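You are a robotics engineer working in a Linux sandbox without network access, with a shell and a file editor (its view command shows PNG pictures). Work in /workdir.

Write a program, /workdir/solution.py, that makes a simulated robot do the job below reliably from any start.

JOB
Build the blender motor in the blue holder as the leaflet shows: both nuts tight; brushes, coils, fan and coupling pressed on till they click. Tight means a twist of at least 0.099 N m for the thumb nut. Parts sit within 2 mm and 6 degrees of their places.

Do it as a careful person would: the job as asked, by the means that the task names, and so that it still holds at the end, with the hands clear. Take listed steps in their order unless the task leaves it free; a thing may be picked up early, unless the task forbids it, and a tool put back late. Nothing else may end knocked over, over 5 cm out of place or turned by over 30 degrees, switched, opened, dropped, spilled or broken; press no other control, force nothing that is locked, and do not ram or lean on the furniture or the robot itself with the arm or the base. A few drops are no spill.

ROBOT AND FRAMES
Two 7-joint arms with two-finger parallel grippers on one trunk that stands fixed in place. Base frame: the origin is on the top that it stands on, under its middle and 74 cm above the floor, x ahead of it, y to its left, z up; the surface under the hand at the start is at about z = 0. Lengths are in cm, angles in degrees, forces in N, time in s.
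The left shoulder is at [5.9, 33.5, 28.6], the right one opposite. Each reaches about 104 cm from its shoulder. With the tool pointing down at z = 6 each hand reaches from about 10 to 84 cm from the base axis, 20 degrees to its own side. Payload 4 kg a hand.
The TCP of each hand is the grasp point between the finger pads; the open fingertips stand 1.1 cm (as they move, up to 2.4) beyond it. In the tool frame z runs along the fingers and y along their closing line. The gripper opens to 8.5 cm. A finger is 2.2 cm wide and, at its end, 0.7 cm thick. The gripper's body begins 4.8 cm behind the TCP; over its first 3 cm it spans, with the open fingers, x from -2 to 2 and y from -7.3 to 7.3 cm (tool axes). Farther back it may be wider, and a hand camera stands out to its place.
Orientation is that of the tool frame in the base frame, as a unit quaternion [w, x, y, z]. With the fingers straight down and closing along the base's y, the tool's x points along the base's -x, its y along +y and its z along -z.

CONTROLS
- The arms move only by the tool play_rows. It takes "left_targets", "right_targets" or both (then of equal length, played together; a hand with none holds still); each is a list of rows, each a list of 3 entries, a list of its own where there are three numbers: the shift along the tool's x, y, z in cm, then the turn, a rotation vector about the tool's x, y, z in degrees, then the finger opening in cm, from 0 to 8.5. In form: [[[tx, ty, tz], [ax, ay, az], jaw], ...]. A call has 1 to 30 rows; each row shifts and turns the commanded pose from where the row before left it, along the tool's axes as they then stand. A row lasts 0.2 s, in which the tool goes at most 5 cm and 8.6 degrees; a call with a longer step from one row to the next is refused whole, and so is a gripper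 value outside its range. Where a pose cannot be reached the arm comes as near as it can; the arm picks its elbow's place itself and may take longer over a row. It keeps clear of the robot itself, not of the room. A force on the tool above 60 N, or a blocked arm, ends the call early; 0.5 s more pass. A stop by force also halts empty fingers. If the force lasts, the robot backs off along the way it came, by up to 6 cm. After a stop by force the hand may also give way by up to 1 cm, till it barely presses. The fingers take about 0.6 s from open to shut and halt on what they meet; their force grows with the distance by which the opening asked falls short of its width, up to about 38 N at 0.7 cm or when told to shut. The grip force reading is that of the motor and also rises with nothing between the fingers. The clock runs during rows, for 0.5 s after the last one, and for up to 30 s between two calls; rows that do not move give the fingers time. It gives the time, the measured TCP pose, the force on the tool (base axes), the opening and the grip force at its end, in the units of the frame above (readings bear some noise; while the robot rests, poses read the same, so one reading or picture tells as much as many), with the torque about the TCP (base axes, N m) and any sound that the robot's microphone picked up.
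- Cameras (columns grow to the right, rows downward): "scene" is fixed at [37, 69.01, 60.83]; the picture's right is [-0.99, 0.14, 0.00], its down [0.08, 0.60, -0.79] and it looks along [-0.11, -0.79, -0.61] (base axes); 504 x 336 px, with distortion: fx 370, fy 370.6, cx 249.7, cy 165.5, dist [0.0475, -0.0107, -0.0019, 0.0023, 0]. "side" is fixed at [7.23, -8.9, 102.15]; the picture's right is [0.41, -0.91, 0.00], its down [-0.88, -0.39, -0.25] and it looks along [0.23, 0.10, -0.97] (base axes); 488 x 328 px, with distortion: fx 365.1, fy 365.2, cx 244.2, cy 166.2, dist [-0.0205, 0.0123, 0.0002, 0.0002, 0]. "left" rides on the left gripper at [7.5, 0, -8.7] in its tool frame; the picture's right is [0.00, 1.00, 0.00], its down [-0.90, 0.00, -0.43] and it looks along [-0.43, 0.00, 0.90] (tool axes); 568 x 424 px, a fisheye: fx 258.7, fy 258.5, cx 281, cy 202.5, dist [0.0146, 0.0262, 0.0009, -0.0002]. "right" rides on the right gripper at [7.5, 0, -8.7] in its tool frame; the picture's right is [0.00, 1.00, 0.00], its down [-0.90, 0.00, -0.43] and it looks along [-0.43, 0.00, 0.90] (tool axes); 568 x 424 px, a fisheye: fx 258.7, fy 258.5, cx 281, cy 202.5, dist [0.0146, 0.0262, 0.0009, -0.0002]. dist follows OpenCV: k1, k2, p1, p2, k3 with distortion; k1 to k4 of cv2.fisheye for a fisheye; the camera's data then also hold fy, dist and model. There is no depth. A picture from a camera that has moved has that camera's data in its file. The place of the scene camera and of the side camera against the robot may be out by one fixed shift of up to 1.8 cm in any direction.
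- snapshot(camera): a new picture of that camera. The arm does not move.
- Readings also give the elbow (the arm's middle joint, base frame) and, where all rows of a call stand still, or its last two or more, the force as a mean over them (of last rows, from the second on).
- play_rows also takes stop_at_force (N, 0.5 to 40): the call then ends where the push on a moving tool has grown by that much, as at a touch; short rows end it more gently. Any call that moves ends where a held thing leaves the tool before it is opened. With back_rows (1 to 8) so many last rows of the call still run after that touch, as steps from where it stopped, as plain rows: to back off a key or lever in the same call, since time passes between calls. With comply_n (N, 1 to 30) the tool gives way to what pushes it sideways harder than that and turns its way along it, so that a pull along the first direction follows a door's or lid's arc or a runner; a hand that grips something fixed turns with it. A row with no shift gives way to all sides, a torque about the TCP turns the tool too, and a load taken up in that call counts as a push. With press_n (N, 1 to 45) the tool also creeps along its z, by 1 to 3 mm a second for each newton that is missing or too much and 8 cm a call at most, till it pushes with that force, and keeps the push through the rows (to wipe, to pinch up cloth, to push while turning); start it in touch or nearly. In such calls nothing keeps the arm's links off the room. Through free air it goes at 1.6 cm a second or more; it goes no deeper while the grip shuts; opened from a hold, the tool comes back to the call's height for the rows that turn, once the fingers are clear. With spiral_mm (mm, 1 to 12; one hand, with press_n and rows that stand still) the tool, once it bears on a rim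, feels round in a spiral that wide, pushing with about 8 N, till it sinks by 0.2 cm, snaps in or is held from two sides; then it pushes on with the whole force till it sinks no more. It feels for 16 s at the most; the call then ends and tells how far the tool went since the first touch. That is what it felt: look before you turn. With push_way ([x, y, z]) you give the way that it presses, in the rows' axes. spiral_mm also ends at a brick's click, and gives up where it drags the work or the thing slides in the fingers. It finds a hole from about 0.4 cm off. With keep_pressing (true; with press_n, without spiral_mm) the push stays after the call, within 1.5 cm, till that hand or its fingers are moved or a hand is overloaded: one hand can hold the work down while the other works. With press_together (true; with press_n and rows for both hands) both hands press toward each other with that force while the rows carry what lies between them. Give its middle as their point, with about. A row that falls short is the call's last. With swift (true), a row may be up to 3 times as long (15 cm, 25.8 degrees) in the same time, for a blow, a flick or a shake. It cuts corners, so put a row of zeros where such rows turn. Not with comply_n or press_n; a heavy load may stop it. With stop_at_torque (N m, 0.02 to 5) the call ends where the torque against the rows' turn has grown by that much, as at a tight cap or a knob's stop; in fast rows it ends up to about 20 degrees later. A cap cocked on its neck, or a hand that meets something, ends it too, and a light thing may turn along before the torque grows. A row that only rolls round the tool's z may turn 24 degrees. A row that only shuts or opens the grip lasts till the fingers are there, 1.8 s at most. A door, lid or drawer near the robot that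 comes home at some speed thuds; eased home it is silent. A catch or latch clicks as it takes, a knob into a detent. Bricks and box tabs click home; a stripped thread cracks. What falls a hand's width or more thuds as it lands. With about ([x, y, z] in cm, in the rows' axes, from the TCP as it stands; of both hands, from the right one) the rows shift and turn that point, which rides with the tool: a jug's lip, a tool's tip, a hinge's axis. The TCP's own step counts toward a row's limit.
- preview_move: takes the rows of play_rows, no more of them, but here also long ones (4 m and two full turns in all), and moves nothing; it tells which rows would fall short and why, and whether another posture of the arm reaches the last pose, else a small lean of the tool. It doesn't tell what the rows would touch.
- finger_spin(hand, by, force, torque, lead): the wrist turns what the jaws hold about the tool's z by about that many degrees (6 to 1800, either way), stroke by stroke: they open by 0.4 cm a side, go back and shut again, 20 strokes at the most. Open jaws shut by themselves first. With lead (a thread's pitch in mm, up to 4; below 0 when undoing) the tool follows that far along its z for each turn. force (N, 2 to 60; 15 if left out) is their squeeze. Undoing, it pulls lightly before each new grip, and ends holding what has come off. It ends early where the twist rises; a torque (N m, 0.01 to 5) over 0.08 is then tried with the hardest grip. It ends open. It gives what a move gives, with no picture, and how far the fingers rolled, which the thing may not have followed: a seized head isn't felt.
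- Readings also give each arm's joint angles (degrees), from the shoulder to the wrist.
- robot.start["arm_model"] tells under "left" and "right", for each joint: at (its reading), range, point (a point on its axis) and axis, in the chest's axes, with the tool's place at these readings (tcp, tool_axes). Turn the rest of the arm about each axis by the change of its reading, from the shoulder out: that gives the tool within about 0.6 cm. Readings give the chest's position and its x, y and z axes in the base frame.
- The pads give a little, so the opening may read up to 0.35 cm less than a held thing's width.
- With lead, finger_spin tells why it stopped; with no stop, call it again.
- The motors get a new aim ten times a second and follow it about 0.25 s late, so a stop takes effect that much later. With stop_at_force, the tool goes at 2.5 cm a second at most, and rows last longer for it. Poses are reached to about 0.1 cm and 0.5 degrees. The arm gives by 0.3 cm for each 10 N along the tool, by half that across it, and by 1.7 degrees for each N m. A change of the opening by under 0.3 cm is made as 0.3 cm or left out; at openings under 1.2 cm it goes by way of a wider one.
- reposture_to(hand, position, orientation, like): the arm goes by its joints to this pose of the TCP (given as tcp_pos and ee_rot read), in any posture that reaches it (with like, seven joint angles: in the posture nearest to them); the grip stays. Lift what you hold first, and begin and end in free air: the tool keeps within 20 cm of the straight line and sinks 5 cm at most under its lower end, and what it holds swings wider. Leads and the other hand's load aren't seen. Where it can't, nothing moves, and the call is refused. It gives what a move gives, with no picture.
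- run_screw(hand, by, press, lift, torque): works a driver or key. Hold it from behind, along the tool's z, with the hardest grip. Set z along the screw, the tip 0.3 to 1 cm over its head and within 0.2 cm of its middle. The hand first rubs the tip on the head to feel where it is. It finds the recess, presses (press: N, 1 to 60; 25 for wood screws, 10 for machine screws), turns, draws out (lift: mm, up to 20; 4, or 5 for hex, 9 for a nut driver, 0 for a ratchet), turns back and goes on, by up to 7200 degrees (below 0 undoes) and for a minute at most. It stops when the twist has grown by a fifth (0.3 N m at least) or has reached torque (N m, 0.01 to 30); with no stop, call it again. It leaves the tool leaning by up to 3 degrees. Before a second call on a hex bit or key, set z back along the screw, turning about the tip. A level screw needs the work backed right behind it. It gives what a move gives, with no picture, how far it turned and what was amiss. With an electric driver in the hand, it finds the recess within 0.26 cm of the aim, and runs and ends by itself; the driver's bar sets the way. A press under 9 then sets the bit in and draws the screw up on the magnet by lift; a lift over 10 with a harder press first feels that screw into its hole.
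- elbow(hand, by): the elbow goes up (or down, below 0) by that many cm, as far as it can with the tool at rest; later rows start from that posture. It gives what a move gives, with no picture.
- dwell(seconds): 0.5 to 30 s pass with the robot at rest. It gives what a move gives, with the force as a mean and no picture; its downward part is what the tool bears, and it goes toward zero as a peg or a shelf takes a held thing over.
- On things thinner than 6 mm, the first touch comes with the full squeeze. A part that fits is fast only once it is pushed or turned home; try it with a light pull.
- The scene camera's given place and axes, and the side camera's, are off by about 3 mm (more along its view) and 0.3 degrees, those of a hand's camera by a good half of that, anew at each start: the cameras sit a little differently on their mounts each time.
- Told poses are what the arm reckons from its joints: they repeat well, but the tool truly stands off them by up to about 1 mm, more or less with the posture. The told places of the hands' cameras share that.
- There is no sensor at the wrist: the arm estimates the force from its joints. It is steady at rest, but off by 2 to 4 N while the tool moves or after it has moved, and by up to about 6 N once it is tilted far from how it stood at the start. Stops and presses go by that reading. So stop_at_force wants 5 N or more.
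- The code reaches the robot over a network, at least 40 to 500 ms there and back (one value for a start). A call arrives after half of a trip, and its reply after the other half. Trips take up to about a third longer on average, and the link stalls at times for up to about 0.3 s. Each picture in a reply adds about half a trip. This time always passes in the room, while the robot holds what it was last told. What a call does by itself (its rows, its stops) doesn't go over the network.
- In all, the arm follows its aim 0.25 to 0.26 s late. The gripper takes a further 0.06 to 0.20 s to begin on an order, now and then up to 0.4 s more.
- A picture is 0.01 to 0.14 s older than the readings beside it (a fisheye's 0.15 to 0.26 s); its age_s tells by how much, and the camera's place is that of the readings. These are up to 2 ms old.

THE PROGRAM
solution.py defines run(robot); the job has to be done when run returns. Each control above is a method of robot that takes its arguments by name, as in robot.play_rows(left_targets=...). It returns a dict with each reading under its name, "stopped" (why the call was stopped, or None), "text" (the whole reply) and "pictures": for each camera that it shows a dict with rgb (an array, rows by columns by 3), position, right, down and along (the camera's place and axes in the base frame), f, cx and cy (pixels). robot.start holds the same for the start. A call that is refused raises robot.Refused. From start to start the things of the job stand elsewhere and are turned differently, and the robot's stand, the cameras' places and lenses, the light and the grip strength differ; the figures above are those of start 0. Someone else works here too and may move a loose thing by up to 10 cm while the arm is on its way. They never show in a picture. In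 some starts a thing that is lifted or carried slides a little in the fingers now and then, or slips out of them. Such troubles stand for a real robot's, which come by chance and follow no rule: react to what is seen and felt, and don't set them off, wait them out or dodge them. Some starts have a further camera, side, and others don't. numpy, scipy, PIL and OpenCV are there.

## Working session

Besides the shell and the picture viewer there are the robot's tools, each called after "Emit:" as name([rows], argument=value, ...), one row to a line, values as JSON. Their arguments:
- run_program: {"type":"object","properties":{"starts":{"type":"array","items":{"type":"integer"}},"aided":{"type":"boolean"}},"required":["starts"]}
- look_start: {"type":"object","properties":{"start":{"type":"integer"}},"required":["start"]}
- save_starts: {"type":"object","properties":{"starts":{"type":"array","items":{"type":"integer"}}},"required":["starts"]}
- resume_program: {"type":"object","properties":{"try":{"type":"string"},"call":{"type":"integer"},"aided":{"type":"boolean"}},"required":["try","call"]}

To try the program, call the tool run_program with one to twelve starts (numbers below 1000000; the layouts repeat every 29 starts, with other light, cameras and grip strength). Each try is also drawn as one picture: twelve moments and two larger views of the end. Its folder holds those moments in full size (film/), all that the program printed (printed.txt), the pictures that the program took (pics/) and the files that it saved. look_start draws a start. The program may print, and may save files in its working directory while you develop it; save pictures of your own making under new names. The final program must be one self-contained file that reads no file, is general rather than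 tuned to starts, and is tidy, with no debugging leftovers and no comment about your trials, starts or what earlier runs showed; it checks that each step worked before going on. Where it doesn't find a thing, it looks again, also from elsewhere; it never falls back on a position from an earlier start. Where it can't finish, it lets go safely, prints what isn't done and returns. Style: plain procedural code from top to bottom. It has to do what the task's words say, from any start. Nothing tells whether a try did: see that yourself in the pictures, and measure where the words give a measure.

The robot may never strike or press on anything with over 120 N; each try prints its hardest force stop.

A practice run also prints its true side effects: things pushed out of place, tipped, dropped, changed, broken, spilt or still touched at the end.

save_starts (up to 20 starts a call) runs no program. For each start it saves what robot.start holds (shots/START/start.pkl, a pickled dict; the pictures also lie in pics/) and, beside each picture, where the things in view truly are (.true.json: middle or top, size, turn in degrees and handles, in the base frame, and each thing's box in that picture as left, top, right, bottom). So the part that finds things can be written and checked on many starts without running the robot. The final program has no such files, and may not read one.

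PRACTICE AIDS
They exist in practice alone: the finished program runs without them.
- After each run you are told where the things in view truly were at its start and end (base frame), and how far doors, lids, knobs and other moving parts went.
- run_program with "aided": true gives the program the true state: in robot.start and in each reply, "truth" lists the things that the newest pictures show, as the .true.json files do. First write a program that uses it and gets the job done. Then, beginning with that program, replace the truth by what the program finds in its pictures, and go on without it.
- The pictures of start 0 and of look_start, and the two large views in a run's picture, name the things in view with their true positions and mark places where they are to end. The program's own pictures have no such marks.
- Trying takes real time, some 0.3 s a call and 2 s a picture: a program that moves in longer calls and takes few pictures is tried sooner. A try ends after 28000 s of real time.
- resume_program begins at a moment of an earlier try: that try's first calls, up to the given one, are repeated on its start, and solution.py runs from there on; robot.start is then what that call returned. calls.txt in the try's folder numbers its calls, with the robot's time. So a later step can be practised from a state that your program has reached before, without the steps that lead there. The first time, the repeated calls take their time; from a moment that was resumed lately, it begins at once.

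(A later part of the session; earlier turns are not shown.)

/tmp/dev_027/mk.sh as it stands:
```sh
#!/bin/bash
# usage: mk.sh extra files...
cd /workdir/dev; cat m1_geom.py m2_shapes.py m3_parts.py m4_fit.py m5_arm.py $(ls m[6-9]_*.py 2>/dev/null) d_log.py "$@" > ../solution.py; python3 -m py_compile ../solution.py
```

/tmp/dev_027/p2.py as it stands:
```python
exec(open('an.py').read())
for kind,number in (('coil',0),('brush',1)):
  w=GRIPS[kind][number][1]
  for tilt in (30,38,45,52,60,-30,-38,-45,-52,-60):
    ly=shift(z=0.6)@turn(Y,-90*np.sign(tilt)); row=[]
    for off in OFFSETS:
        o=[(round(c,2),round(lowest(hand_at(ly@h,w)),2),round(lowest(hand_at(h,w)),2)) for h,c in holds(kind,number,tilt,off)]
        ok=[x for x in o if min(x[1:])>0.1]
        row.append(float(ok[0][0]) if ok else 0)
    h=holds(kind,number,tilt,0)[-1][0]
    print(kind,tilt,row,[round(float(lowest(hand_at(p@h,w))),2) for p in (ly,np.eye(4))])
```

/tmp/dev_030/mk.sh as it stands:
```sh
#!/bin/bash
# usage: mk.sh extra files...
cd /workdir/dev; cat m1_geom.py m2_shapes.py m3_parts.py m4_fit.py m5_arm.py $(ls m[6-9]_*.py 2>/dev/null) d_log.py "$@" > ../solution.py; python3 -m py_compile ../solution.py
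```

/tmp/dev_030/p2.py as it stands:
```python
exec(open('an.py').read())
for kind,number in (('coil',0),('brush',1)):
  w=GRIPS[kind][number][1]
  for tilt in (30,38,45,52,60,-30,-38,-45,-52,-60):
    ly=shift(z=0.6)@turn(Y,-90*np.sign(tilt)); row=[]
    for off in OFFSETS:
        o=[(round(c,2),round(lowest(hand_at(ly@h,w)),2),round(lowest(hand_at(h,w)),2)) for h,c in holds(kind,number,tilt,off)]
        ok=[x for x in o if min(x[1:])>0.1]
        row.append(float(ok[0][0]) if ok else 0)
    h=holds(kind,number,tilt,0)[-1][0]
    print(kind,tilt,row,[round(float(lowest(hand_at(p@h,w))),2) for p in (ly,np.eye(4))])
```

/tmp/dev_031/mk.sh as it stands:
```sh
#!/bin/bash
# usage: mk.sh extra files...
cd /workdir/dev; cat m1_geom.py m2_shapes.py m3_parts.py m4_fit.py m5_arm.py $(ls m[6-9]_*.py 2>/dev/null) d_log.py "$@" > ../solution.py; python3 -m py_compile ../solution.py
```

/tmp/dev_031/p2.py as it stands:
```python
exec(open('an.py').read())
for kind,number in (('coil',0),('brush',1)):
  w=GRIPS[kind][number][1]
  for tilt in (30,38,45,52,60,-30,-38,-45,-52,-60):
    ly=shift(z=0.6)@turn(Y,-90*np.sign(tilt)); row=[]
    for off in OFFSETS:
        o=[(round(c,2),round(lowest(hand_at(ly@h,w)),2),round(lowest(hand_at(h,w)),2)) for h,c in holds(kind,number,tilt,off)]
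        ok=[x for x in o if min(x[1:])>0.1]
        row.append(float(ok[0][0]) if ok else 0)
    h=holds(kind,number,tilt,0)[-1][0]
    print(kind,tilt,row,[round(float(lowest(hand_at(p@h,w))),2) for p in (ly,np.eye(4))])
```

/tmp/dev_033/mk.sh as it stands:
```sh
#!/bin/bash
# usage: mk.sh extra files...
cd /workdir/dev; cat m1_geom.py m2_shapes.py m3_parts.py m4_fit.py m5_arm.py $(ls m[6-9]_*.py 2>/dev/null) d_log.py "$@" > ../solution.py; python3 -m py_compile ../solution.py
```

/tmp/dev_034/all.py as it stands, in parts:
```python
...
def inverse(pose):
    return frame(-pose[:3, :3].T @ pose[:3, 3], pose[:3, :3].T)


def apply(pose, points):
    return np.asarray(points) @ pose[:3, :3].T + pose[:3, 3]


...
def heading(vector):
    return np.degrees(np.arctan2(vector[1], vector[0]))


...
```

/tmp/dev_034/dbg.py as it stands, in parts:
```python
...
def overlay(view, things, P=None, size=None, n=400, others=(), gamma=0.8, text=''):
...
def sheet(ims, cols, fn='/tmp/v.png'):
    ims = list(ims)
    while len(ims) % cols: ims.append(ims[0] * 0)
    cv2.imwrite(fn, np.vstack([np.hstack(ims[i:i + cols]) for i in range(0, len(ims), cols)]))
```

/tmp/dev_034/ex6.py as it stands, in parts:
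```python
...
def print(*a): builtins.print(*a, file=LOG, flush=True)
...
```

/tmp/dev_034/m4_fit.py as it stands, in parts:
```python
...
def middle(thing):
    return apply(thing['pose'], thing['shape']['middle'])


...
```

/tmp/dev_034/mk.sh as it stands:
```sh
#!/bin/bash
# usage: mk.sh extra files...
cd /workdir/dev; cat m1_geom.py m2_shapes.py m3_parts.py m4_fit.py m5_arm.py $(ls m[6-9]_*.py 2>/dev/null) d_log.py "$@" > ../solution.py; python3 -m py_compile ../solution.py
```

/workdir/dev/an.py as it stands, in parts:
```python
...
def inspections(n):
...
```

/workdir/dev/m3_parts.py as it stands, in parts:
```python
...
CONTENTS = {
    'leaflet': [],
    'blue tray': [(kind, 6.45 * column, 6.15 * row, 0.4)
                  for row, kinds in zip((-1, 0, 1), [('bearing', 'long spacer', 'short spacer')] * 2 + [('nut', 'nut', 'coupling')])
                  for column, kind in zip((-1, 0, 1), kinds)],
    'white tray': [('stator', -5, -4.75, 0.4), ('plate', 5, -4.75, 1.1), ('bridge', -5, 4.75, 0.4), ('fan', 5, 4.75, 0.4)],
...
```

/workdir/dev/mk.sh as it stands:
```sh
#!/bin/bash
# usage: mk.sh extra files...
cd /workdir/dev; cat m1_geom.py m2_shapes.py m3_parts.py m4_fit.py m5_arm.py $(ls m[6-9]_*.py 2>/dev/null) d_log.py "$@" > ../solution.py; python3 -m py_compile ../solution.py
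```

View /tmp/v.png

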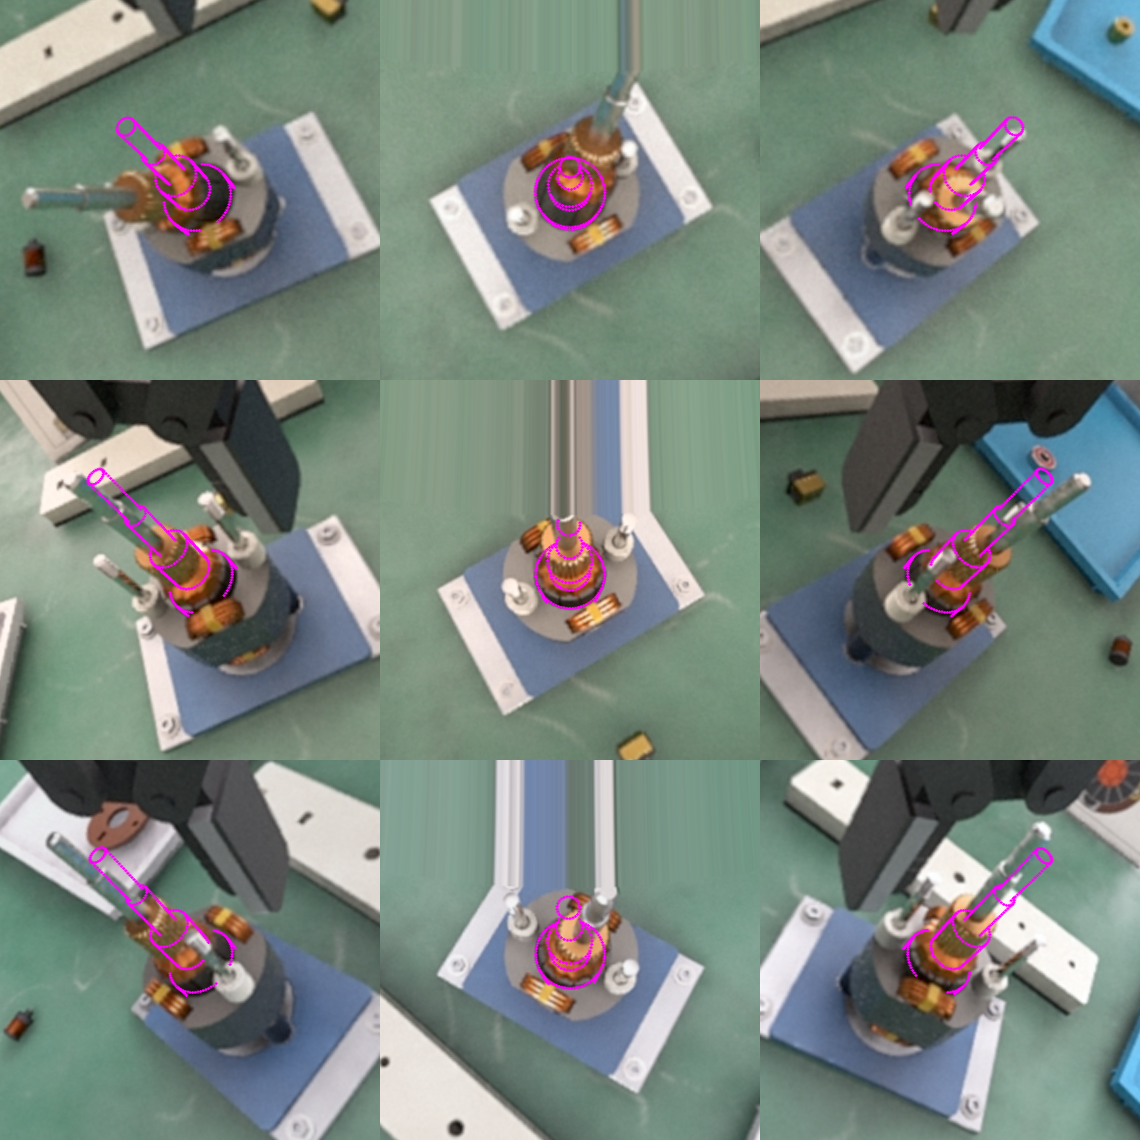

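```bash
cd /workdir/dev; ./mk.sh
```

```text
(no output)
```

Emit:
run_program(starts=[245,224,225,226,227,228,230,254,251,257,253,255], aided=true)

```text
start 245: the program ran to its end; ended at 2526 s after 1175 calls; force stops 0; side effects: none; picture: runs/035_start245/film.png
truly, at the start (base frame, cm): wound stator middle [84.1, 9.0, 2.5], turned -179.0 degrees; wound rotor middle [53.8, 2.3, 6.7], turned 180.0 degrees; brush plate middle [74.1, 8.8, 1.3], turned -179.0 degrees; bridge bracket middle [84.4, -0.5, 1.6], turned -179.0 degrees; shaft bearing middle [37.0, 10.2, 0.8], turned 180.0 degrees; long spacer middle [30.5, 10.2, 1.4], turned -180.0 degrees; short spacer middle [24.0, 10.2, 0.9], turned -180.0 degrees; shaft bearing middle [37.0, 4.0, 0.8], turned 180.0 degrees; long spacer middle [30.5, 4.0, 1.4], turned -180.0 degrees; short spacer middle [24.0, 4.0, 0.9], turned -180.0 degrees; thumb nut middle [37.0, -2.2, 1.1], turned -180.0 degrees; carbon brush middle [62.5, 21.4, 0.6], turned 75.0 degrees; choke coil middle [28.3, -10.0, 0.6], turned -13.0 degrees; thumb nut middle [30.5, -2.2, 1.1], turned -180.0 degrees; carbon brush middle [49.2, 13.3, 1.2], turned 143.0 degrees; choke coil middle [20.3, -12.4, 0.6], turned -179.0 degrees
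truly, at the end (base frame, cm): wound stator middle [55.0, 10.0, 4.4], turned 179.0 degrees; wound rotor middle [55.0, 10.0, 6.8], turned 178.0 degrees; brush plate middle [55.0, 10.0, 6.9], turned 180.0 degrees; bridge bracket middle [55.0, 10.0, 8.2], turned 179.0 degrees; shaft bearing middle [55.0, 10.0, 1.5], turned 134.0 degrees; long spacer middle [57.2, 10.0, 2.1], turned 170.0 degrees; shaft bearing middle [55.0, 10.0, 9.4], turned -167.0 degrees; long spacer middle [52.7, 10.0, 2.1], turned 171.0 degrees; thumb nut middle [57.2, 9.9, 9.7], turned 169.0 degrees; carbon brush middle [55.0, 8.1, 7.4], turned 0.0 degrees; choke coil middle [55.0, 12.2, 9.5], turned 19.0 degrees; thumb nut middle [52.7, 10.0, 9.7], turned 171.0 degrees; carbon brush middle [55.0, 11.8, 7.4], turned -180.0 degrees; choke coil middle [55.0, 7.9, 9.5], turned 12.0 degrees; cooling fan middle [55.0, 10.0, 11.4], turned 150.0 degrees; star coupling middle [55.0, 10.0, 12.9], turned -134.0 degrees
The motor is built.

start 224: the program ran to its end; ended at 2360 s after 1200 calls; force stops 0; side effects: none; picture: runs/035_start224/film.png
truly, at the start (base frame, cm): wound stator middle [80.1, 2.5, 2.5], turned -176.0 degrees; wound rotor middle [49.6, -10.3, 6.7], turned -162.0 degrees; brush plate middle [70.1, 1.7, 1.3], turned -176.0 degrees; bridge bracket middle [80.8, -7.0, 1.6], turned -176.0 degrees; shaft bearing middle [28.6, 0.8, 0.8], turned -175.0 degrees; long spacer middle [22.1, 0.2, 1.4], turned -175.0 degrees; short spacer middle [15.7, -0.4, 0.9], turned -175.0 degrees; shaft bearing middle [29.2, -5.4, 0.8], turned -175.0 degrees; long spacer middle [22.7, -6.0, 1.4], turned -175.0 degrees; short spacer middle [16.2, -6.6, 0.9], turned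 -175.0 degrees; thumb nut middle [29.7, -11.6, 1.1], turned -175.0 degrees; carbon brush middle [59.2, 1.6, 0.6], turned -114.0 degrees; choke coil middle [50.9, 17.8, 0.6], turned 80.0 degrees; thumb nut middle [23.3, -12.2, 1.1], turned -175.0 degrees; carbon brush middle [44.0, 22.6, 0.6], turned -111.0 degrees; choke coil middle [25.2, -13.1, 1.0], turned 90.0 degrees
truly, at the end (base frame, cm): wound stator middle [50.1, 5.0, 4.4], turned 0.0 degrees; wound rotor middle [50.0, 5.0, 6.8], turned -147.0 degrees; brush plate middle [50.0, 5.0, 6.9], turned -180.0 degrees; bridge bracket middle [50.0, 5.0, 8.2], turned -180.0 degrees; shaft bearing middle [50.0, 5.0, 1.5], turned 136.0 degrees; long spacer middle [52.3, 5.0, 2.1], turned 134.0 degrees; short spacer middle [52.3, 5.0, 6.2], turned -150.0 degrees; shaft bearing middle [50.0, 5.0, 9.4], turned -132.0 degrees; long spacer middle [47.8, 5.0, 2.1], turned -144.0 degrees; short spacer middle [47.8, 5.0, 6.2], turned 180.0 degrees; thumb nut middle [52.3, 5.0, 9.7], turned -173.0 degrees; carbon brush middle [50.0, 6.9, 7.4], turned 0.0 degrees; choke coil middle [50.0, 7.2, 9.5], turned 16.0 degrees; thumb nut middle [47.8, 5.0, 9.7], turned 155.0 degrees; carbon brush middle [50.0, 3.2, 7.4], turned 0.0 degrees; choke coil middle [50.0, 2.9, 9.5], turned -15.0 degrees
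The motor is built.

start 225: the program ran to its end; ended at 2454 s after 1235 calls; force stops 0; side effects: none; picture: runs/035_start225/film.png
truly, at the start (base frame, cm): wound stator middle [79.0, 6.0, 2.5], turned 164.0 degrees; wound rotor middle [45.8, -11.1, 6.7], turned 170.0 degrees; brush plate middle [69.4, 8.7, 1.3], turned 164.0 degrees; bridge bracket middle [76.5, -3.1, 1.6], turned 164.0 degrees; shaft bearing middle [25.4, 7.4, 0.8], turned -179.0 degrees; long spacer middle [18.9, 7.3, 1.4], turned -179.0 degrees; short spacer middle [12.4, 7.2, 0.9], turned -179.0 degrees; shaft bearing middle [25.5, 1.2, 0.8], turned -179.0 degrees; long spacer middle [19.0, 1.1, 1.4], turned -179.0 degrees; short spacer middle [12.5, 1.0, 0.9], turned -179.0 degrees; thumb nut middle [25.6, -5.0, 1.1], turned -179.0 degrees; carbon brush middle [41.6, 19.5, 0.6], turned 100.0 degrees; choke coil middle [32.3, 14.7, 0.6], turned -164.0 degrees; thumb nut middle [19.1, -5.1, 1.1], turned -179.0 degrees; carbon brush middle [43.8, -3.8, 0.6], turned -89.0 degrees; choke coil middle [9.6, -19.7, 0.6], turned 23.0 degrees
truly, at the end (base frame, cm): wound stator middle [45.0, 5.0, 4.4], turned 179.0 degrees; wound rotor middle [45.0, 5.0, 6.8], turned 177.0 degrees; brush plate middle [45.0, 5.0, 6.9], turned 179.0 degrees; bridge bracket middle [45.0, 5.0, 8.2], turned 179.0 degrees; shaft bearing middle [45.0, 5.0, 1.5], turned 119.0 degrees; long spacer middle [42.7, 5.0, 2.1], turned 143.0 degrees; short spacer middle [47.2, 5.0, 6.2], turned -180.0 degrees; shaft bearing middle [45.0, 5.0, 9.4], turned 149.0 degrees; long spacer middle [47.2, 5.0, 2.1], turned 124.0 degrees; short spacer middle [42.7, 5.0, 6.2], turned 121.0 degrees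; thumb nut middle [47.3, 4.9, 9.7], turned -168.0 degrees; carbon brush middle [45.0, 3.1, 7.4], turned -1.0 degrees; choke coil middle [45.0, 7.1, 9.5], turned -3.0 degrees; thumb nut middle [42.8, 5.0, 9.7], turned -168.0 degrees; carbon brush middle [45.0, 6.8, 7.4], turned -1.0 degrees; choke coil middle [45.0, 2.8, 9.5], turned 17.0 degrees
The motor is built.

start 226: the program ran to its end; ended at 2727 s after 1103 calls; force stops 0; side effects: none; picture: runs/035_start226/film.png
truly, at the start (base frame, cm): wound stator middle [20.4, 30.4, 2.5], turned -77.0 degrees; wound rotor middle [35.9, 0.2, 6.7], turned -84.0 degrees; brush plate middle [22.6, 20.6, 1.3], turned -77.0 degrees; bridge bracket middle [29.7, 32.4, 1.6], turned -77.0 degrees; shaft bearing middle [20.8, -26.1, 0.8], turned -63.0 degrees; long spacer middle [23.7, -31.9, 1.4], turned -63.0 degrees; short spacer middle [26.7, -37.7, 0.9], turned -63.0 degrees; shaft bearing middle [26.3, -23.3, 0.8], turned -63.0 degrees; long spacer middle [29.3, -29.1, 1.4], turned -63.0 degrees; short spacer middle [32.2, -34.9, 0.9], turned -63.0 degrees; thumb nut middle [31.8, -20.5, 1.1], turned -63.0 degrees; carbon brush middle [47.6, 21.1, 0.6], turned 144.0 degrees; choke coil middle [27.2, 16.8, 1.0], turned 64.0 degrees; thumb nut middle [34.8, -26.2, 1.1], turned -63.0 degrees; carbon brush middle [15.4, 7.3, 0.6], turned 39.0 degrees; choke coil middle [45.1, -6.5, 0.6], turned -169.0 degrees
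truly, at the end (base frame, cm): wound stator middle [25.0, 0.1, 4.4], turned -92.0 degrees; wound rotor middle [25.0, 0.0, 6.8], turned -65.0 degrees; brush plate middle [25.0, 0.0, 6.9], turned -92.0 degrees; bridge bracket middle [25.0, 0.0, 8.2], turned -92.0 degrees; shaft bearing middle [25.0, 0.0, 9.4], turned -62.0 degrees; long spacer middle [25.1, 2.3, 2.1], turned -69.0 degrees; shaft bearing middle [25.0, 0.0, 1.5], turned -62.0 degrees; long spacer middle [24.9, -2.2, 2.1], turned -70.0 degrees; thumb nut middle [24.9, -2.2, 9.7], turned -127.0 degrees; carbon brush middle [26.9, -0.1, 7.4], turned 88.0 degrees; choke coil middle [27.2, 16.8, 1.0], turned 64.0 degrees; thumb nut middle [25.1, 2.3, 9.7], turned -154.0 degrees; carbon brush middle [23.2, 0.1, 7.4], turned -92.0 degrees; choke coil middle [45.1, -6.5, 0.6], turned -169.0 degrees; cooling fan middle [27.0, -11.0, 0.5], turned -30.0 degrees; star coupling middle [37.7, -32.0, 1.3], turned -63.0 degrees
Not done: there is no way to take the coil; the coil is not fitted; the coil is not fitted; the fan is not fitted; the coupling is not fitted

start 227: the program ran to its end; ended at 2489 s after 1381 calls; force stops 0; side effects: none; picture: runs/035_start227/film.png
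truly, at the start (base frame, cm): wound stator middle [21.5, 28.5, 2.5], turned -92.0 degrees; wound rotor middle [33.2, -6.3, 6.7], turned -88.0 degrees; brush plate middle [21.1, 18.6, 1.3], turned -92.0 degrees; bridge bracket middle [31.0, 28.2, 1.6], turned -92.0 degrees; shaft bearing middle [20.0, -25.6, 0.8], turned -90.0 degrees; long spacer middle [20.0, -32.1, 1.4], turned -90.0 degrees; short spacer middle [19.9, -38.6, 0.9], turned -90.0 degrees; shaft bearing middle [26.2, -25.6, 0.8], turned -90.0 degrees; long spacer middle [26.2, -32.1, 1.4], turned -90.0 degrees; short spacer middle [26.1, -38.6, 0.9], turned -90.0 degrees; thumb nut middle [32.4, -25.6, 1.1], turned -90.0 degrees; carbon brush middle [11.8, -2.1, 0.6], turned 138.0 degrees; choke coil middle [26.9, -8.0, 0.6], turned 14.0 degrees; thumb nut middle [32.4, -32.1, 1.1], turned -90.0 degrees; carbon brush middle [18.6, -15.3, 0.6], turned 35.0 degrees; choke coil middle [10.1, -6.5, 0.6], turned 37.0 degrees
truly, at the end (base frame, cm): wound stator middle [20.0, -5.1, 4.4], turned -91.0 degrees; wound rotor middle [20.0, -5.1, 6.8], turned -113.0 degrees; brush plate middle [20.0, -5.1, 6.9], turned -90.0 degrees; bridge bracket middle [20.0, -5.1, 8.2], turned -90.0 degrees; shaft bearing middle [20.0, -5.1, 1.5], turned -88.0 degrees; long spacer middle [20.0, -2.8, 2.1], turned -85.0 degrees; short spacer middle [20.0, -2.8, 6.2], turned 136.0 degrees; shaft bearing middle [20.0, -5.1, 9.4], turned -92.0 degrees; long spacer middle [19.9, -7.3, 2.1], turned -88.0 degrees; short spacer middle [20.0, -7.3, 6.2], turned 180.0 degrees; thumb nut middle [20.0, -2.8, 9.7], turned -161.0 degrees; carbon brush middle [21.8, -5.1, 7.4], turned -91.0 degrees; choke coil middle [17.8,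 -5.0, 9.5], turned -78.0 degrees; thumb nut middle [20.0, -7.3, 9.7], turned -161.0 degrees; carbon brush middle [18.1, -5.0, 7.4], turned -90.0 degrees; choke coil middle [22.1, -5.1, 9.5], turned 119.0 degrees
The motor is built.

start 228: the program ran to its end; ended at 2598 s after 1239 calls; force stops 0; side effects: none; picture: runs/035_start228/film.png
truly, at the start (base frame, cm): wound stator middle [80.7, 2.5, 2.5], turned -179.0 degrees; wound rotor middle [49.7, -10.7, 6.7], turned 169.0 degrees; brush plate middle [70.7, 2.2, 1.3], turned -179.0 degrees; bridge bracket middle [80.9, -7.0, 1.6], turned -179.0 degrees; shaft bearing middle [28.7, 0.5, 0.8], turned 173.0 degrees; long spacer middle [22.2, 1.2, 1.4], turned 173.0 degrees; short spacer middle [15.7, 2.0, 0.9], turned 173.0 degrees; shaft bearing middle [27.9, -5.7, 0.8], turned 173.0 degrees; long spacer middle [21.5, -4.9, 1.4], turned 173.0 degrees; short spacer middle [15.0, -4.2, 0.9], turned 173.0 degrees; thumb nut middle [27.2, -11.8, 1.1], turned 173.0 degrees; carbon brush middle [36.8, 9.8, 0.6], turned 106.0 degrees; choke coil middle [24.1, 23.5, 0.6], turned 15.0 degrees; thumb nut middle [20.7, -11.1, 1.1], turned 173.0 degrees; carbon brush middle [69.4, -10.6, 1.2], turned -109.0 degrees; choke coil middle [31.8, 1.4, 1.0], turned 108.0 degrees
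truly, at the end (base frame, cm): wound stator middle [50.0, 5.0, 4.4], turned 0.0 degrees; wound rotor middle [50.0, 4.9, 6.8], turned -179.0 degrees; brush plate middle [50.0, 5.0, 6.9], turned -180.0 degrees; bridge bracket middle [50.0, 5.0, 8.2], turned -180.0 degrees; shaft bearing middle [50.0, 4.9, 1.5], turned 120.0 degrees; long spacer middle [47.8, 4.9, 2.1], turned 127.0 degrees; short spacer middle [47.8, 4.9, 6.2], turned 149.0 degrees; shaft bearing middle [50.0, 4.9, 9.4], turned -150.0 degrees; long spacer middle [52.3, 5.0, 2.1], turned -124.0 degrees; short spacer middle [52.3, 5.0, 6.2], turned -164.0 degrees; thumb nut middle [47.7, 4.9, 9.7], turned 173.0 degrees; carbon brush middle [50.0, 6.8, 7.4], turned 1.0 degrees; choke coil middle [49.8, 13.0, 0.6], turned 3.0 degrees; thumb nut middle [52.2, 5.0, 9.7], turned -168.0 degrees; carbon brush middle [50.0, 3.1, 7.4], turned -180.0 degrees; choke coil middle [50.0, 2.8, 9.6], turned -120.0 degrees
Not done: the coil is not where it was; the coil is not fitted; the fan is not fitted; the coupling is not fitted

start 230: the program ran to its end; ended at 1611 s after 868 calls; force stops 0; side effects: none; picture: runs/035_start230/film.png
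truly, at the start (base frame, cm): wound stator middle [79.5, 3.5, 2.5], turned 180.0 degrees; wound rotor middle [50.8, -9.8, 6.7], turned 176.0 degrees; brush plate middle [69.5, 3.5, 1.3], turned 180.0 degrees; bridge bracket middle [79.5, -6.0, 1.6], turned 180.0 degrees; shaft bearing middle [29.6, 5.6, 0.8], turned -175.0 degrees; long spacer middle [23.1, 4.9, 1.4], turned -175.0 degrees; short spacer middle [16.6, 4.3, 0.9], turned -175.0 degrees; shaft bearing middle [30.1, -0.6, 0.8], turned -175.0 degrees; long spacer middle [23.7, -1.2, 1.4], turned -175.0 degrees; short spacer middle [17.2, -1.8, 0.9], turned -175.0 degrees; thumb nut middle [30.7, -6.8, 1.1], turned -175.0 degrees; carbon brush middle [88.0, -2.7, 0.6], turned -112.0 degrees; choke coil middle [72.2, 8.1, 1.0], turned 55.0 degrees; thumb nut middle [24.3, -7.4, 1.1], turned -175.0 degrees; carbon brush middle [86.1, -14.5, 0.6], turned -31.0 degrees; choke coil middle [22.9, -16.3, 0.6], turned 166.0 degrees
truly, at the end (base frame, cm): wound stator middle [49.9, 5.0, 4.4], turned -1.0 degrees; wound rotor middle [49.9, 5.0, 6.8], turned -168.0 degrees; brush plate middle [49.9, 5.0, 6.9], turned 179.0 degrees; bridge bracket middle [81.9, -15.8, 1.3], turned 179.0 degrees; shaft bearing middle [50.0, 5.0, 1.5], turned 134.0 degrees; long spacer middle [52.2, 5.0, 2.1], turned 139.0 degrees; short spacer middle [52.2, 5.0, 6.2], turned -166.0 degrees; shaft bearing middle [30.1, -0.6, 0.8], turned -175.0 degrees; long spacer middle [47.7, 5.1, 2.1], turned -145.0 degrees; short spacer middle [47.7, 5.0, 6.2], turned 178.0 degrees; thumb nut middle [30.7, -6.8, 1.1], turned -175.0 degrees; carbon brush middle [50.0, 6.9, 7.4], turned 179.0 degrees; choke coil middle [72.2, 8.0, 1.0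], turned 55.0 degrees; thumb nut middle [24.3, -7.4, 1.1], turned -175.0 degrees; carbon brush middle [49.9, 3.2, 7.4], turned -1.0 degrees; choke coil middle [22.9, -16.3, 0.6], turned 166.0 degrees
Not done: there is no way to take the bridge; the bridge is not fitted; the bearing is not fitted; the nut is not fitted; the nut is not fitted; the coil is not fitted; the coil is not fitted; the fan is not fitted; the coupling is not fitted

start 254: the program did not end by itself; ended at 209 s after 100 calls; force stops 0; side effects: none; picture: runs/035_start254/film.png
truly, at the start (base frame, cm): wound stator middle [79.0, 6.0, 2.5], turned 164.0 degrees; wound rotor middle [45.8, -11.1, 6.7], turned 170.0 degrees; brush plate middle [69.4, 8.7, 1.3], turned 164.0 degrees; bridge bracket middle [76.5, -3.1, 1.6], turned 164.0 degrees; shaft bearing middle [25.4, 7.4, 0.8], turned -179.0 degrees; long spacer middle [18.9, 7.3, 1.4], turned -179.0 degrees; short spacer middle [12.4, 7.2, 0.9], turned -179.0 degrees; shaft bearing middle [25.5, 1.2, 0.8], turned -179.0 degrees; long spacer middle [19.0, 1.1, 1.4], turned -179.0 degrees; short spacer middle [12.5, 1.0, 0.9], turned -179.0 degrees; thumb nut middle [25.6, -5.0, 1.1], turned -179.0 degrees; carbon brush middle [41.6, 19.5, 0.6], turned 100.0 degrees; choke coil middle [32.3, 14.7, 0.6], turned -164.0 degrees; thumb nut middle [19.1, -5.1, 1.1], turned -179.0 degrees; carbon brush middle [43.8, -3.8, 0.6], turned -89.0 degrees; choke coil middle [9.6, -19.7, 0.6], turned 23.0 degrees
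truly, at the end (base frame, cm): wound stator middle [79.0, 6.0, 2.5], turned 164.0 degrees; wound rotor middle [45.4, -7.3, 6.7], turned -171.0 degrees; brush plate middle [69.4, 8.7, 1.3], turned 164.0 degrees; bridge bracket middle [76.5, -3.1, 1.6], turned 164.0 degrees; shaft bearing middle [25.4, 7.4, 0.8], turned -179.0 degrees; long spacer middle [18.9, 7.3, 1.4], turned -179.0 degrees; short spacer middle [12.4, 7.2, 0.9], turned -179.0 degrees; shaft bearing middle [25.5, 1.2, 0.8], turned -179.0 degrees; long spacer middle [19.0, 1.1, 1.4], turned -179.0 degrees; short spacer middle [12.5, 1.0, 0.9], turned -179.0 degrees; thumb nut middle [25.6, -5.0, 1.1], turned -179.0 degrees; carbon brush middle [41.6, 19.5, 0.6], turned 100.0 degrees; choke coil middle [32.3, 14.7, 0.6], turned -164.0 degrees; thumb nut middle [19.1, -5.1, 1.1], turned -179.0 degrees; carbon brush middle [43.8, -3.8, 0.6], turned -89.0 degrees; choke coil middle [9.6, -19.7, 0.6], turned 23.0 degrees

start 251: the program ran to its end; ended at 2383 s after 1144 calls; force stops 0; side effects: none; picture: runs/035_start251/film.png
truly, at the start (base frame, cm): wound stator middle [84.2, 12.8, 2.5], turned -179.0 degrees; wound rotor middle [55.1, -2.6, 6.7], turned 173.0 degrees; brush plate middle [74.2, 12.6, 1.3], turned -179.0 degrees; bridge bracket middle [84.5, 3.3, 1.6], turned -179.0 degrees; shaft bearing middle [37.0, 10.2, 0.8], turned 180.0 degrees; long spacer middle [30.5, 10.2, 1.4], turned -180.0 degrees; short spacer middle [24.0, 10.2, 0.9], turned -180.0 degrees; shaft bearing middle [37.0, 4.0, 0.8], turned 180.0 degrees; long spacer middle [30.5, 4.0, 1.4], turned -180.0 degrees; short spacer middle [24.0, 4.0, 0.9], turned -180.0 degrees; thumb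 nut middle [37.0, -2.2, 1.1], turned -180.0 degrees; carbon brush middle [63.3, 13.4, 0.6], turned 1.0 degrees; choke coil middle [20.0, -8.9, 0.6], turned 9.0 degrees; thumb nut middle [30.5, -2.2, 1.1], turned -180.0 degrees; carbon brush middle [40.5, 22.2, 0.6], turned 58.0 degrees; choke coil middle [50.6, 18.5, 0.6], turned -50.0 degrees
truly, at the end (base frame, cm): wound stator middle [55.1, 10.0, 4.4], turned -180.0 degrees; wound rotor middle [55.0, 10.0, 6.8], turned -179.0 degrees; brush plate middle [55.0, 9.9, 6.9], turned 180.0 degrees; bridge bracket middle [55.1, 9.9, 8.2], turned 180.0 degrees; shaft bearing middle [55.0, 10.0, 1.5], turned 136.0 degrees; long spacer middle [52.8, 10.0, 2.1], turned 169.0 degrees; shaft bearing middle [55.0, 10.0, 9.4], turned -166.0 degrees; long spacer middle [57.3, 10.0, 2.1], turned 169.0 degrees; thumb nut middle [52.8, 10.0, 9.7], turned 176.0 degrees; carbon brush middle [55.0, 11.8, 7.4], turned 0.0 degrees; thumb nut middle [57.3, 10.0, 9.7], turned 178.0 degrees; carbon brush middle [55.0, 8.1, 7.4], turned -1.0 degrees; choke coil middle [55.0, 7.8, 9.5], turned 34.0 degrees; cooling fan middle [55.0, 10.0, 11.4], turned 150.0 degrees; star coupling middle [55.0, 10.0, 12.9], turned -136.0 degrees
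The motor is built.

start 257: the program ran to its end; ended at 2646 s after 1155 calls; force stops 0; side effects: none; picture: runs/035_start257/film.png
truly, at the start (base frame, cm): wound stator middle [80.7, 2.5, 2.5], turned -179.0 degrees; wound rotor middle [49.7, -10.7, 6.7], turned 169.0 degrees; brush plate middle [70.7, 2.2, 1.3], turned -179.0 degrees; bridge bracket middle [80.9, -7.0, 1.6], turned -179.0 degrees; shaft bearing middle [28.7, 0.5, 0.8], turned 173.0 degrees; long spacer middle [22.2, 1.2, 1.4], turned 173.0 degrees; short spacer middle [15.7, 2.0, 0.9], turned 173.0 degrees; shaft bearing middle [27.9, -5.7, 0.8], turned 173.0 degrees; long spacer middle [21.5, -4.9, 1.4], turned 173.0 degrees; short spacer middle [15.0, -4.2, 0.9], turned 173.0 degrees; thumb nut middle [27.2, -11.8, 1.1], turned 173.0 degrees; carbon brush middle [36.8, 9.8, 0.6], turned 106.0 degrees; choke coil middle [24.1, 23.5, 0.6], turned 15.0 degrees; thumb nut middle [20.7, -11.1, 1.1], turned 173.0 degrees; carbon brush middle [69.4, -10.6, 1.2], turned -109.0 degrees; choke coil middle [31.8, 1.4, 1.0], turned 108.0 degrees
truly, at the end (base frame, cm): wound stator middle [50.0, 5.0, 4.4], turned 0.0 degrees; wound rotor middle [50.0, 4.9, 6.8], turned 179.0 degrees; brush plate middle [50.0, 5.0, 6.9], turned -180.0 degrees; bridge bracket middle [50.0, 5.0, 8.2], turned 180.0 degrees; shaft bearing middle [50.0, 4.9, 1.5], turned 120.0 degrees; long spacer middle [52.3, 5.0, 2.1], turned 126.0 degrees; shaft bearing middle [50.0, 5.0, 9.4], turned -150.0 degrees; long spacer middle [47.8, 5.0, 2.1], turned -140.0 degrees; thumb nut middle [52.3, 5.0, 9.7], turned 176.0 degrees; carbon brush middle [50.0, 3.1, 7.4], turned 0.0 degrees; choke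 coil middle [50.0, 2.8, 9.5], turned -13.0 degrees; thumb nut middle [47.8, 5.0, 9.7], turned -156.0 degrees; carbon brush middle [50.0, 6.8, 7.4], turned 179.0 degrees; choke coil middle [50.0, 7.1, 9.5], turned -119.0 degrees; cooling fan middle [50.0, 4.9, 11.4], turned 180.0 degrees; star coupling middle [50.0, 4.9, 12.9], turned -135.0 degrees
The motor is built.

start 253: the program ran to its end; ended at 2930 s after 1381 calls; force stops 0; side effects: none; picture: runs/035_start253/film.png
truly, at the start (base frame, cm): wound stator middle [80.1, 2.5, 2.5], turned -176.0 degrees; wound rotor middle [49.6, -10.3, 6.7], turned -162.0 degrees; brush plate middle [70.1, 1.7, 1.3], turned -176.0 degrees; bridge bracket middle [80.8, -7.0, 1.6], turned -176.0 degrees; shaft bearing middle [28.6, 0.8, 0.8], turned -175.0 degrees; long spacer middle [22.1, 0.2, 1.4], turned -175.0 degrees; short spacer middle [15.7, -0.4, 0.9], turned -175.0 degrees; shaft bearing middle [29.2, -5.4, 0.8], turned -175.0 degrees; long spacer middle [22.7, -6.0, 1.4], turned -175.0 degrees; short spacer middle [16.2, -6.6, 0.9], turned -175.0 degrees; thumb nut middle [29.7, -11.6, 1.1], turned -175.0 degrees; carbon brush middle [59.2, 1.6, 0.6], turned -114.0 degrees; choke coil middle [50.9, 17.8, 0.6], turned 80.0 degrees; thumb nut middle [23.3, -12.2, 1.1], turned -175.0 degrees; carbon brush middle [44.0, 22.6, 0.6], turned -111.0 degrees; choke coil middle [25.2, -13.1, 1.0], turned 90.0 degrees
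truly, at the end (base frame, cm): wound stator middle [50.0, 5.1, 4.4], turned -1.0 degrees; wound rotor middle [50.0, 5.0, 6.8], turned -151.0 degrees; brush plate middle [50.0, 5.1, 6.9], turned 179.0 degrees; bridge bracket middle [50.0, 5.1, 8.2], turned 179.0 degrees; shaft bearing middle [50.0, 5.0, 1.5], turned 133.0 degrees; long spacer middle [47.8, 5.1, 2.1], turned -117.0 degrees; shaft bearing middle [50.0, 5.0, 9.4], turned -136.0 degrees; long spacer middle [52.3, 5.0, 2.1], turned -107.0 degrees; short spacer middle [47.8, 5.1, 6.2], turned 179.0 degrees; thumb nut middle [52.3, 5.0, 9.7], turned -174.0 degrees; carbon brush middle [50.0, 6.9, 7.4], turned -1.0 degrees; choke coil middle [50.0, 7.2, 9.5], turned -2.0 degrees; thumb nut middle [47.8, 5.1, 9.7], turned 145.0 degrees; carbon brush middle [49.9, 3.2, 7.4], turned -1.0 degrees; choke coil middle [49.9, 2.9, 9.5], turned 165.0 degrees; cooling fan middle [50.0, 5.0, 11.4], turned 180.0 degrees
The motor is built.

start 255: the program ran to its end; ended at 2483 s after 1140 calls; force stops 0; side effects: none; picture: runs/035_start255/film.png
truly, at the start (base frame, cm): wound stator middle [20.4, 30.4, 2.5], turned -77.0 degrees; wound rotor middle [35.9, 0.2, 6.7], turned -84.0 degrees; brush plate middle [22.6, 20.6, 1.3], turned -77.0 degrees; bridge bracket middle [29.7, 32.4, 1.6], turned -77.0 degrees; shaft bearing middle [20.8, -26.1, 0.8], turned -63.0 degrees; long spacer middle [23.7, -31.9, 1.4], turned -63.0 degrees; short spacer middle [26.7, -37.7, 0.9], turned -63.0 degrees; shaft bearing middle [26.3, -23.3, 0.8], turned -63.0 degrees; long spacer middle [29.3, -29.1, 1.4], turned -63.0 degrees; short spacer middle [32.2, -34.8, 0.9], turned -63.0 degrees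; thumb nut middle [31.8, -20.4, 1.1], turned -63.0 degrees; carbon brush middle [47.6, 21.1, 0.6], turned 144.0 degrees; choke coil middle [27.2, 16.8, 1.0], turned 64.0 degrees; thumb nut middle [34.8, -26.2, 1.1], turned -63.0 degrees; carbon brush middle [15.4, 7.3, 0.6], turned 39.0 degrees; choke coil middle [45.1, -6.5, 0.6], turned -169.0 degrees
truly, at the end (base frame, cm): wound stator middle [25.0, 0.0, 4.4], turned -92.0 degrees; wound rotor middle [25.0, 0.0, 6.8], turned -56.0 degrees; brush plate middle [25.0, 0.0, 6.9], turned -92.0 degrees; bridge bracket middle [25.0, 0.0, 8.2], turned -92.0 degrees; shaft bearing middle [25.0, 0.0, 9.4], turned -62.0 degrees; long spacer middle [24.9, -2.3, 2.1], turned -69.0 degrees; short spacer middle [24.9, -2.2, 6.2], turned -122.0 degrees; shaft bearing middle [25.0, 0.0, 1.5], turned -61.0 degrees; long spacer middle [25.1, 2.2, 2.1], turned -70.0 degrees; thumb nut middle [25.1, 2.3, 9.7], turned -132.0 degrees; carbon brush middle [23.2, 0.1, 7.4], turned 88.0 degrees; choke coil middle [27.2, 16.8, 1.0], turned 64.0 degrees; thumb nut middle [24.9, -2.2, 9.7], turned -129.0 degrees; carbon brush middle [26.8, 0.0, 7.4], turned -92.0 degrees; choke coil middle [45.1, -6.5, 0.6], turned -169.0 degrees; cooling fan middle [27.0, -11.0, 0.5], turned -30.0 degrees
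Not done: there is no way to take the coil; the coil is not fitted; the coil is not fitted; the fan is not fitted; the coupling is not fitted
```

```bash
cd /workdir/runs; cat 035_start254/printed.txt | tail -20; tail -5 035_start254/log.txt | cut -c1-250; tail -3 035_start254/calls.txt | cut -c1-200; for r in 035_*; do echo "$r: $(grep -h 'TROUBLE' $r/log.txt | sort | uniq -c | sed 's/TROUBLE//; s/  */ /g' | tr '\n' ';') short: $(grep -c 'draw_back short' $r/log.txt) leant: $(grep -c leant $r/log.txt)"; done; df -h /workdir | tail -1; dmesg 2>/dev/null | tail -3
```

```text
   wider fan 0.479 0.48 [ 0.01 -0.01  0.  ]
fit fan [0, 1, 2, 3, 4, 5, 6, 7, 8, 9, 10, 11, 12, 13, 14, 15, 16, 17, 18, 19] [66.79 -0.18  0.4 ] moved [-0.08 -0.22 -0.  ] [ 0. -0.  0.] q 0.479
fixture stand 1.59 [ 45.6 -11. ] -12.0 -> [ 45.78 -11.17   0.  ] -9.829 q 0.468
   wider rotor 0.495 0.495 [-0.  0. -0.]
fit rotor [0, 1, 2, 3, 4, 5, 6, 7, 8, 9, 10, 11, 12, 13, 14, 15, 16, 17, 18, 19] [ 45.76 -11.14   0.7 ] moved [-0.02  0.03  0.  ] [ 0. -0.  0.] q 0.495
98 206.1 s reposture_to
99 208.8 s reposture_to
100 208.9 s snapshot
035_start224:  1 the bearing slipped out; short: 1 leant: 0
035_start225:  short: 0 leant: 0
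035_start226:  6 there is no way to take the coil; short: 0 leant: 0
035_start227:  1 the brush is not where it was; short: 0 leant: 0
035_start228:  6 the coil is not where it was; short: 1 leant: 0
035_start230:  1 the bridge slipped out; 1 the brush slipped out; 1 the fingers did not get hold of the bridge; 6 there is no way to take the bridge; short: 0 leant: 0
035_start245:  short: 0 leant: 0
035_start251:  short: 1 leant: 0
035_start253:  1 the coil did not go in; 1 the fingers did not get hold of the long spacer; 1 the long spacer slipped out; short: 0 leant: 0
035_start254:  short: 0 leant: 0
035_start255:  1 the nut is not where it was; 6 there is no way to take the coil; short: 0 leant: 0
035_start257:  short: 0 leant: 0
/dev/vda        252G   20G   62G  24% /
```

View /workdir/runs/035_start226/film.png

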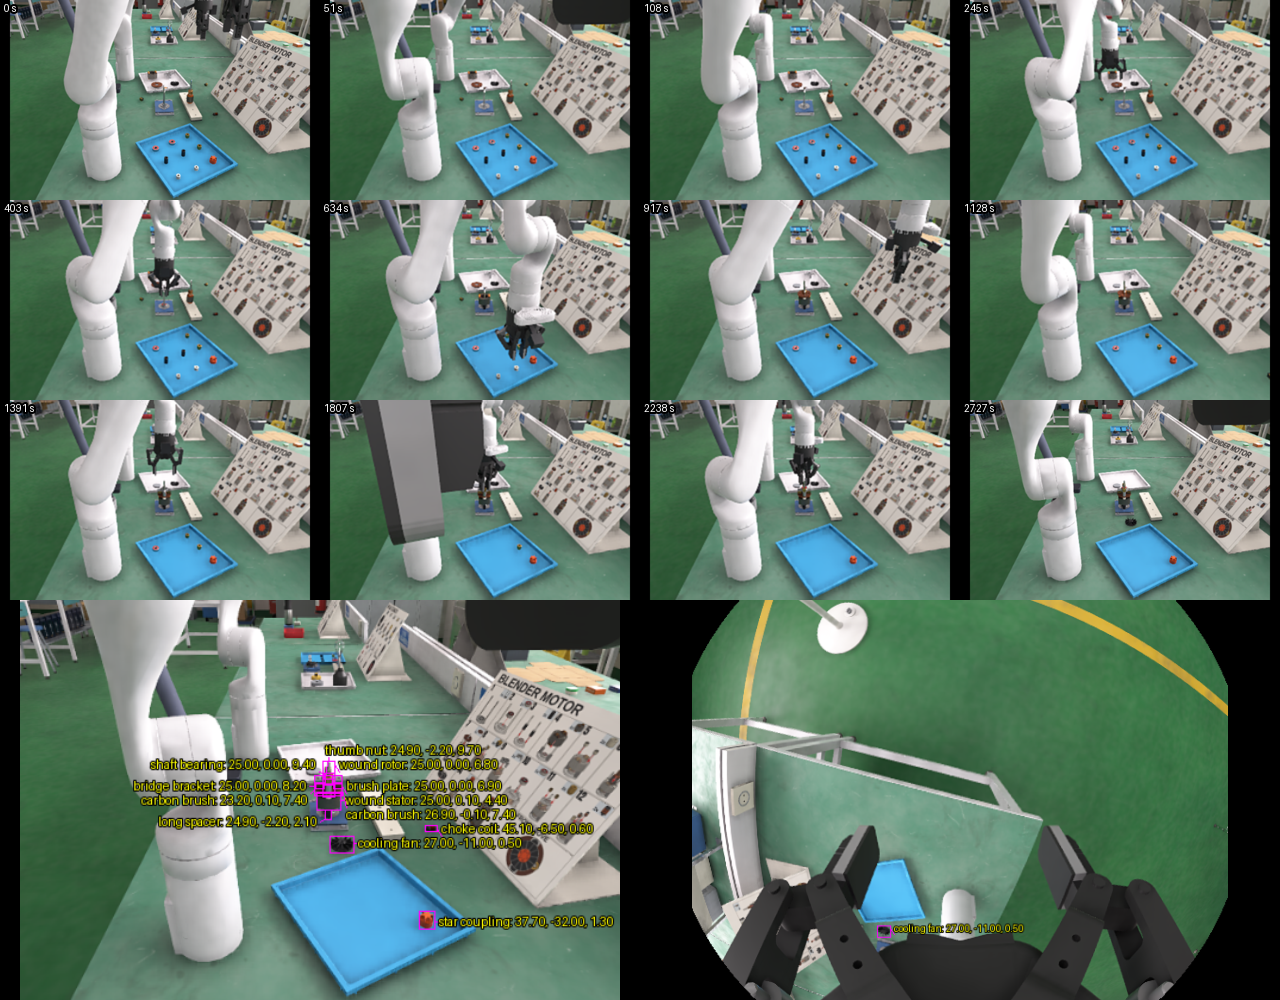

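```bash
cd /workdir/dev; grep "^fixture" ../runs/035_start254/log.txt | cut -c1-140; grep "^fixture" ../runs/035_start225/log.txt | cut -c1-140; awk '/step coil 0/{f=1} f' ../runs/035_start226/log.txt | grep "inspect\|TROUBLE\|^plan\|forget\|=== " | cut -c1-170 | head -30; ls ../runs/035_start226/world*.pkl | sed 's/.*world//' | sort -n | tail -9 | tr '\n' ' '; grep "^inspect" ../runs/035_start226/log.txt | head -8 | cut -c1-170
```

```text
fixture leaflet 1.292 [ 39.6 -19.4] 160.0 -> [ 39.43 -18.91  -0.  ] 161.142 q 0.186
fixture leaflet 1.317 [ 36.  -18.2] 180.0 -> [ 34.99 -18.4   -0.  ] -179.139 q 0.37
fixture blue tray 2.001 [19.2  1. ] 180.0 -> [18.95  1.34 -0.  ] -179.086 q 0.477
fixture white tray 2.123 [72.6  3.4] 164.0 -> [72.95  3.27 -0.  ] 164.483 q 0.522
fixture stand 1.59 [ 45.6 -11. ] -12.0 -> [ 45.78 -11.17   0.  ] -9.829 q 0.468
fixture leaflet 1.291 [ 36.  -18.2] 180.0 -> [ 35.07 -18.31   0.  ] -179.127 q 0.623
fixture blue tray 2.131 [19.2  1. ] 180.0 -> [18.96  1.25  0.  ] -179.119 q 0.717
fixture white tray 2.017 [73.2  2.8] 164.0 -> [73.17  3.04  0.  ] 164.359 q 0.659
fixture stand 1.815 [ 45.6 -11. ] -12.0 -> [ 45.89 -11.    -0.  ] -10.164 q 0.673
fixture holder 1.703 [45.   5.2] 0.0 -> [44.96  5.07  0.  ] -0.96 q 0.634
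=== step coil 0 call 1023
plan coil None
plan coil None
plan coil None
plan coil None
plan coil None
plan fan ('right', array([3.61, 0.  , 0.  , 0.  , 0.74, 0.9 ]), 'to', array([ 27., -11.,   0.]), array([0., 0., 1.]))
plan fan ('right', array([3.59, 0.  , 0.  , 0.  , 0.74, 0.9 ]), 'to', array([ 27., -11.,   0.]), array([0., 0., 1.]))
plan fan ('right', array([3.57, 0.  , 0.  , 0.  , 0.74, 0.9 ]), 'to', array([ 27., -11.,   1.]), array([0., 0., 1.]))
=== step coil 1 call 1052
plan coil None
plan coil None
plan coil None
plan coil None
plan coil None
forget coil [27.11 16.77  1.01]
TROUBLE there is no way to take the coil
=== step coil 2 call 1052
inspect [27.11 16.77  1.01] ('coil', array([27.19, 16.76,  1.01]), array([ 1.,  0., -0.]), array([0.7 , 0.67, 0.97]))
plan coil None
plan coil None
plan coil None
plan coil None
plan coil None
forget coil [27.19 16.76  1.01]
TROUBLE there is no way to take the coil
=== step coil 3 call 1064
inspect [27.19 16.76  1.01] ('coil', array([27.18, 16.76,  1.01]), array([1., 0., 0.]), array([0.72, 0.72, 1.02]))
plan coil None
plan coil None
815.pkl 899.pkl 931.pkl 1023.pkl 1052.pkl 1064.pkl 1073.pkl 1082.pkl 1091.pkl inspect [47.7 21.1  0.6] ('brush', array([47.66, 21.15,  0.6 ]), array([-1., -0.,  0.]), array([0.64, 0.64, 0.94]))
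inspect [15.   7.3  0.6] ('brush', array([15.39,  7.36,  0.6 ]), array([-1., -0., -0.]), array([0.71, 0.73, 1.03]))
inspect [45.3 -6.5  0.6] ('coil', array([45.13, -6.63,  0.61]), array([ 1., -0., -0.]), array([0.7 , 0.63, 0.93]))
inspect [27.  16.9  1.2] ('coil', array([27.16, 16.78,  1.01]), array([1., 0., 0.]), array([0.7 , 0.73, 1.03]))
inspect [27.11 16.77  1.01] ('coil', array([27.19, 16.76,  1.01]), array([ 1.,  0., -0.]), array([0.7 , 0.67, 0.97]))
inspect [27.19 16.76  1.01] ('coil', array([27.18, 16.76,  1.01]), array([1., 0., 0.]), array([0.72, 0.72, 1.02]))
inspect [27.18 16.76  1.01] ('coil', array([27.16, 16.76,  1.01]), array([ 1.,  0., -0.]), array([0.71, 0.68, 0.98]))
inspect [27.16 16.76  1.01] ('coil', array([27.2 , 16.73,  1.01]), array([ 1.,  0., -0.]), array([0.7 , 0.62, 0.92]))
```

```bash
cd /workdir/dev; cat > t5.py <<'EOF'
exec(open('p2.py').read().split("if __name__")[0])
run,n=sys.argv[1],int(sys.argv[2])
kinds,spot,vs,T=inspections(run)[n]
sheet([overlay(v,[],P=spot,size=float(sys.argv[3]),n=420) for v in vs],3)
for t in T:
    if np.linalg.norm(middle(t)[:2]-spot[:2])<22 and t['kind'] in CONTENTS: print(t['kind'],t['pose'][:3,3],heading(t['pose'][:3,0]),'spot in it',apply(inverse(t['pose']),spot))
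EOF
python3 t5.py 035_start226 5 16
```

```text
white tray [25.847 26.487  0.   ] -77.60589534523591 spot in it [ 9.785 -0.777  1.007]
stand [35.968  0.345 -0.   ] 95.96698295616407 spot in it [17.242  7.025  1.007]
holder [25.068 -0.011  0.   ] -89.91568361088325 spot in it [-16.771   2.145   1.007]
```

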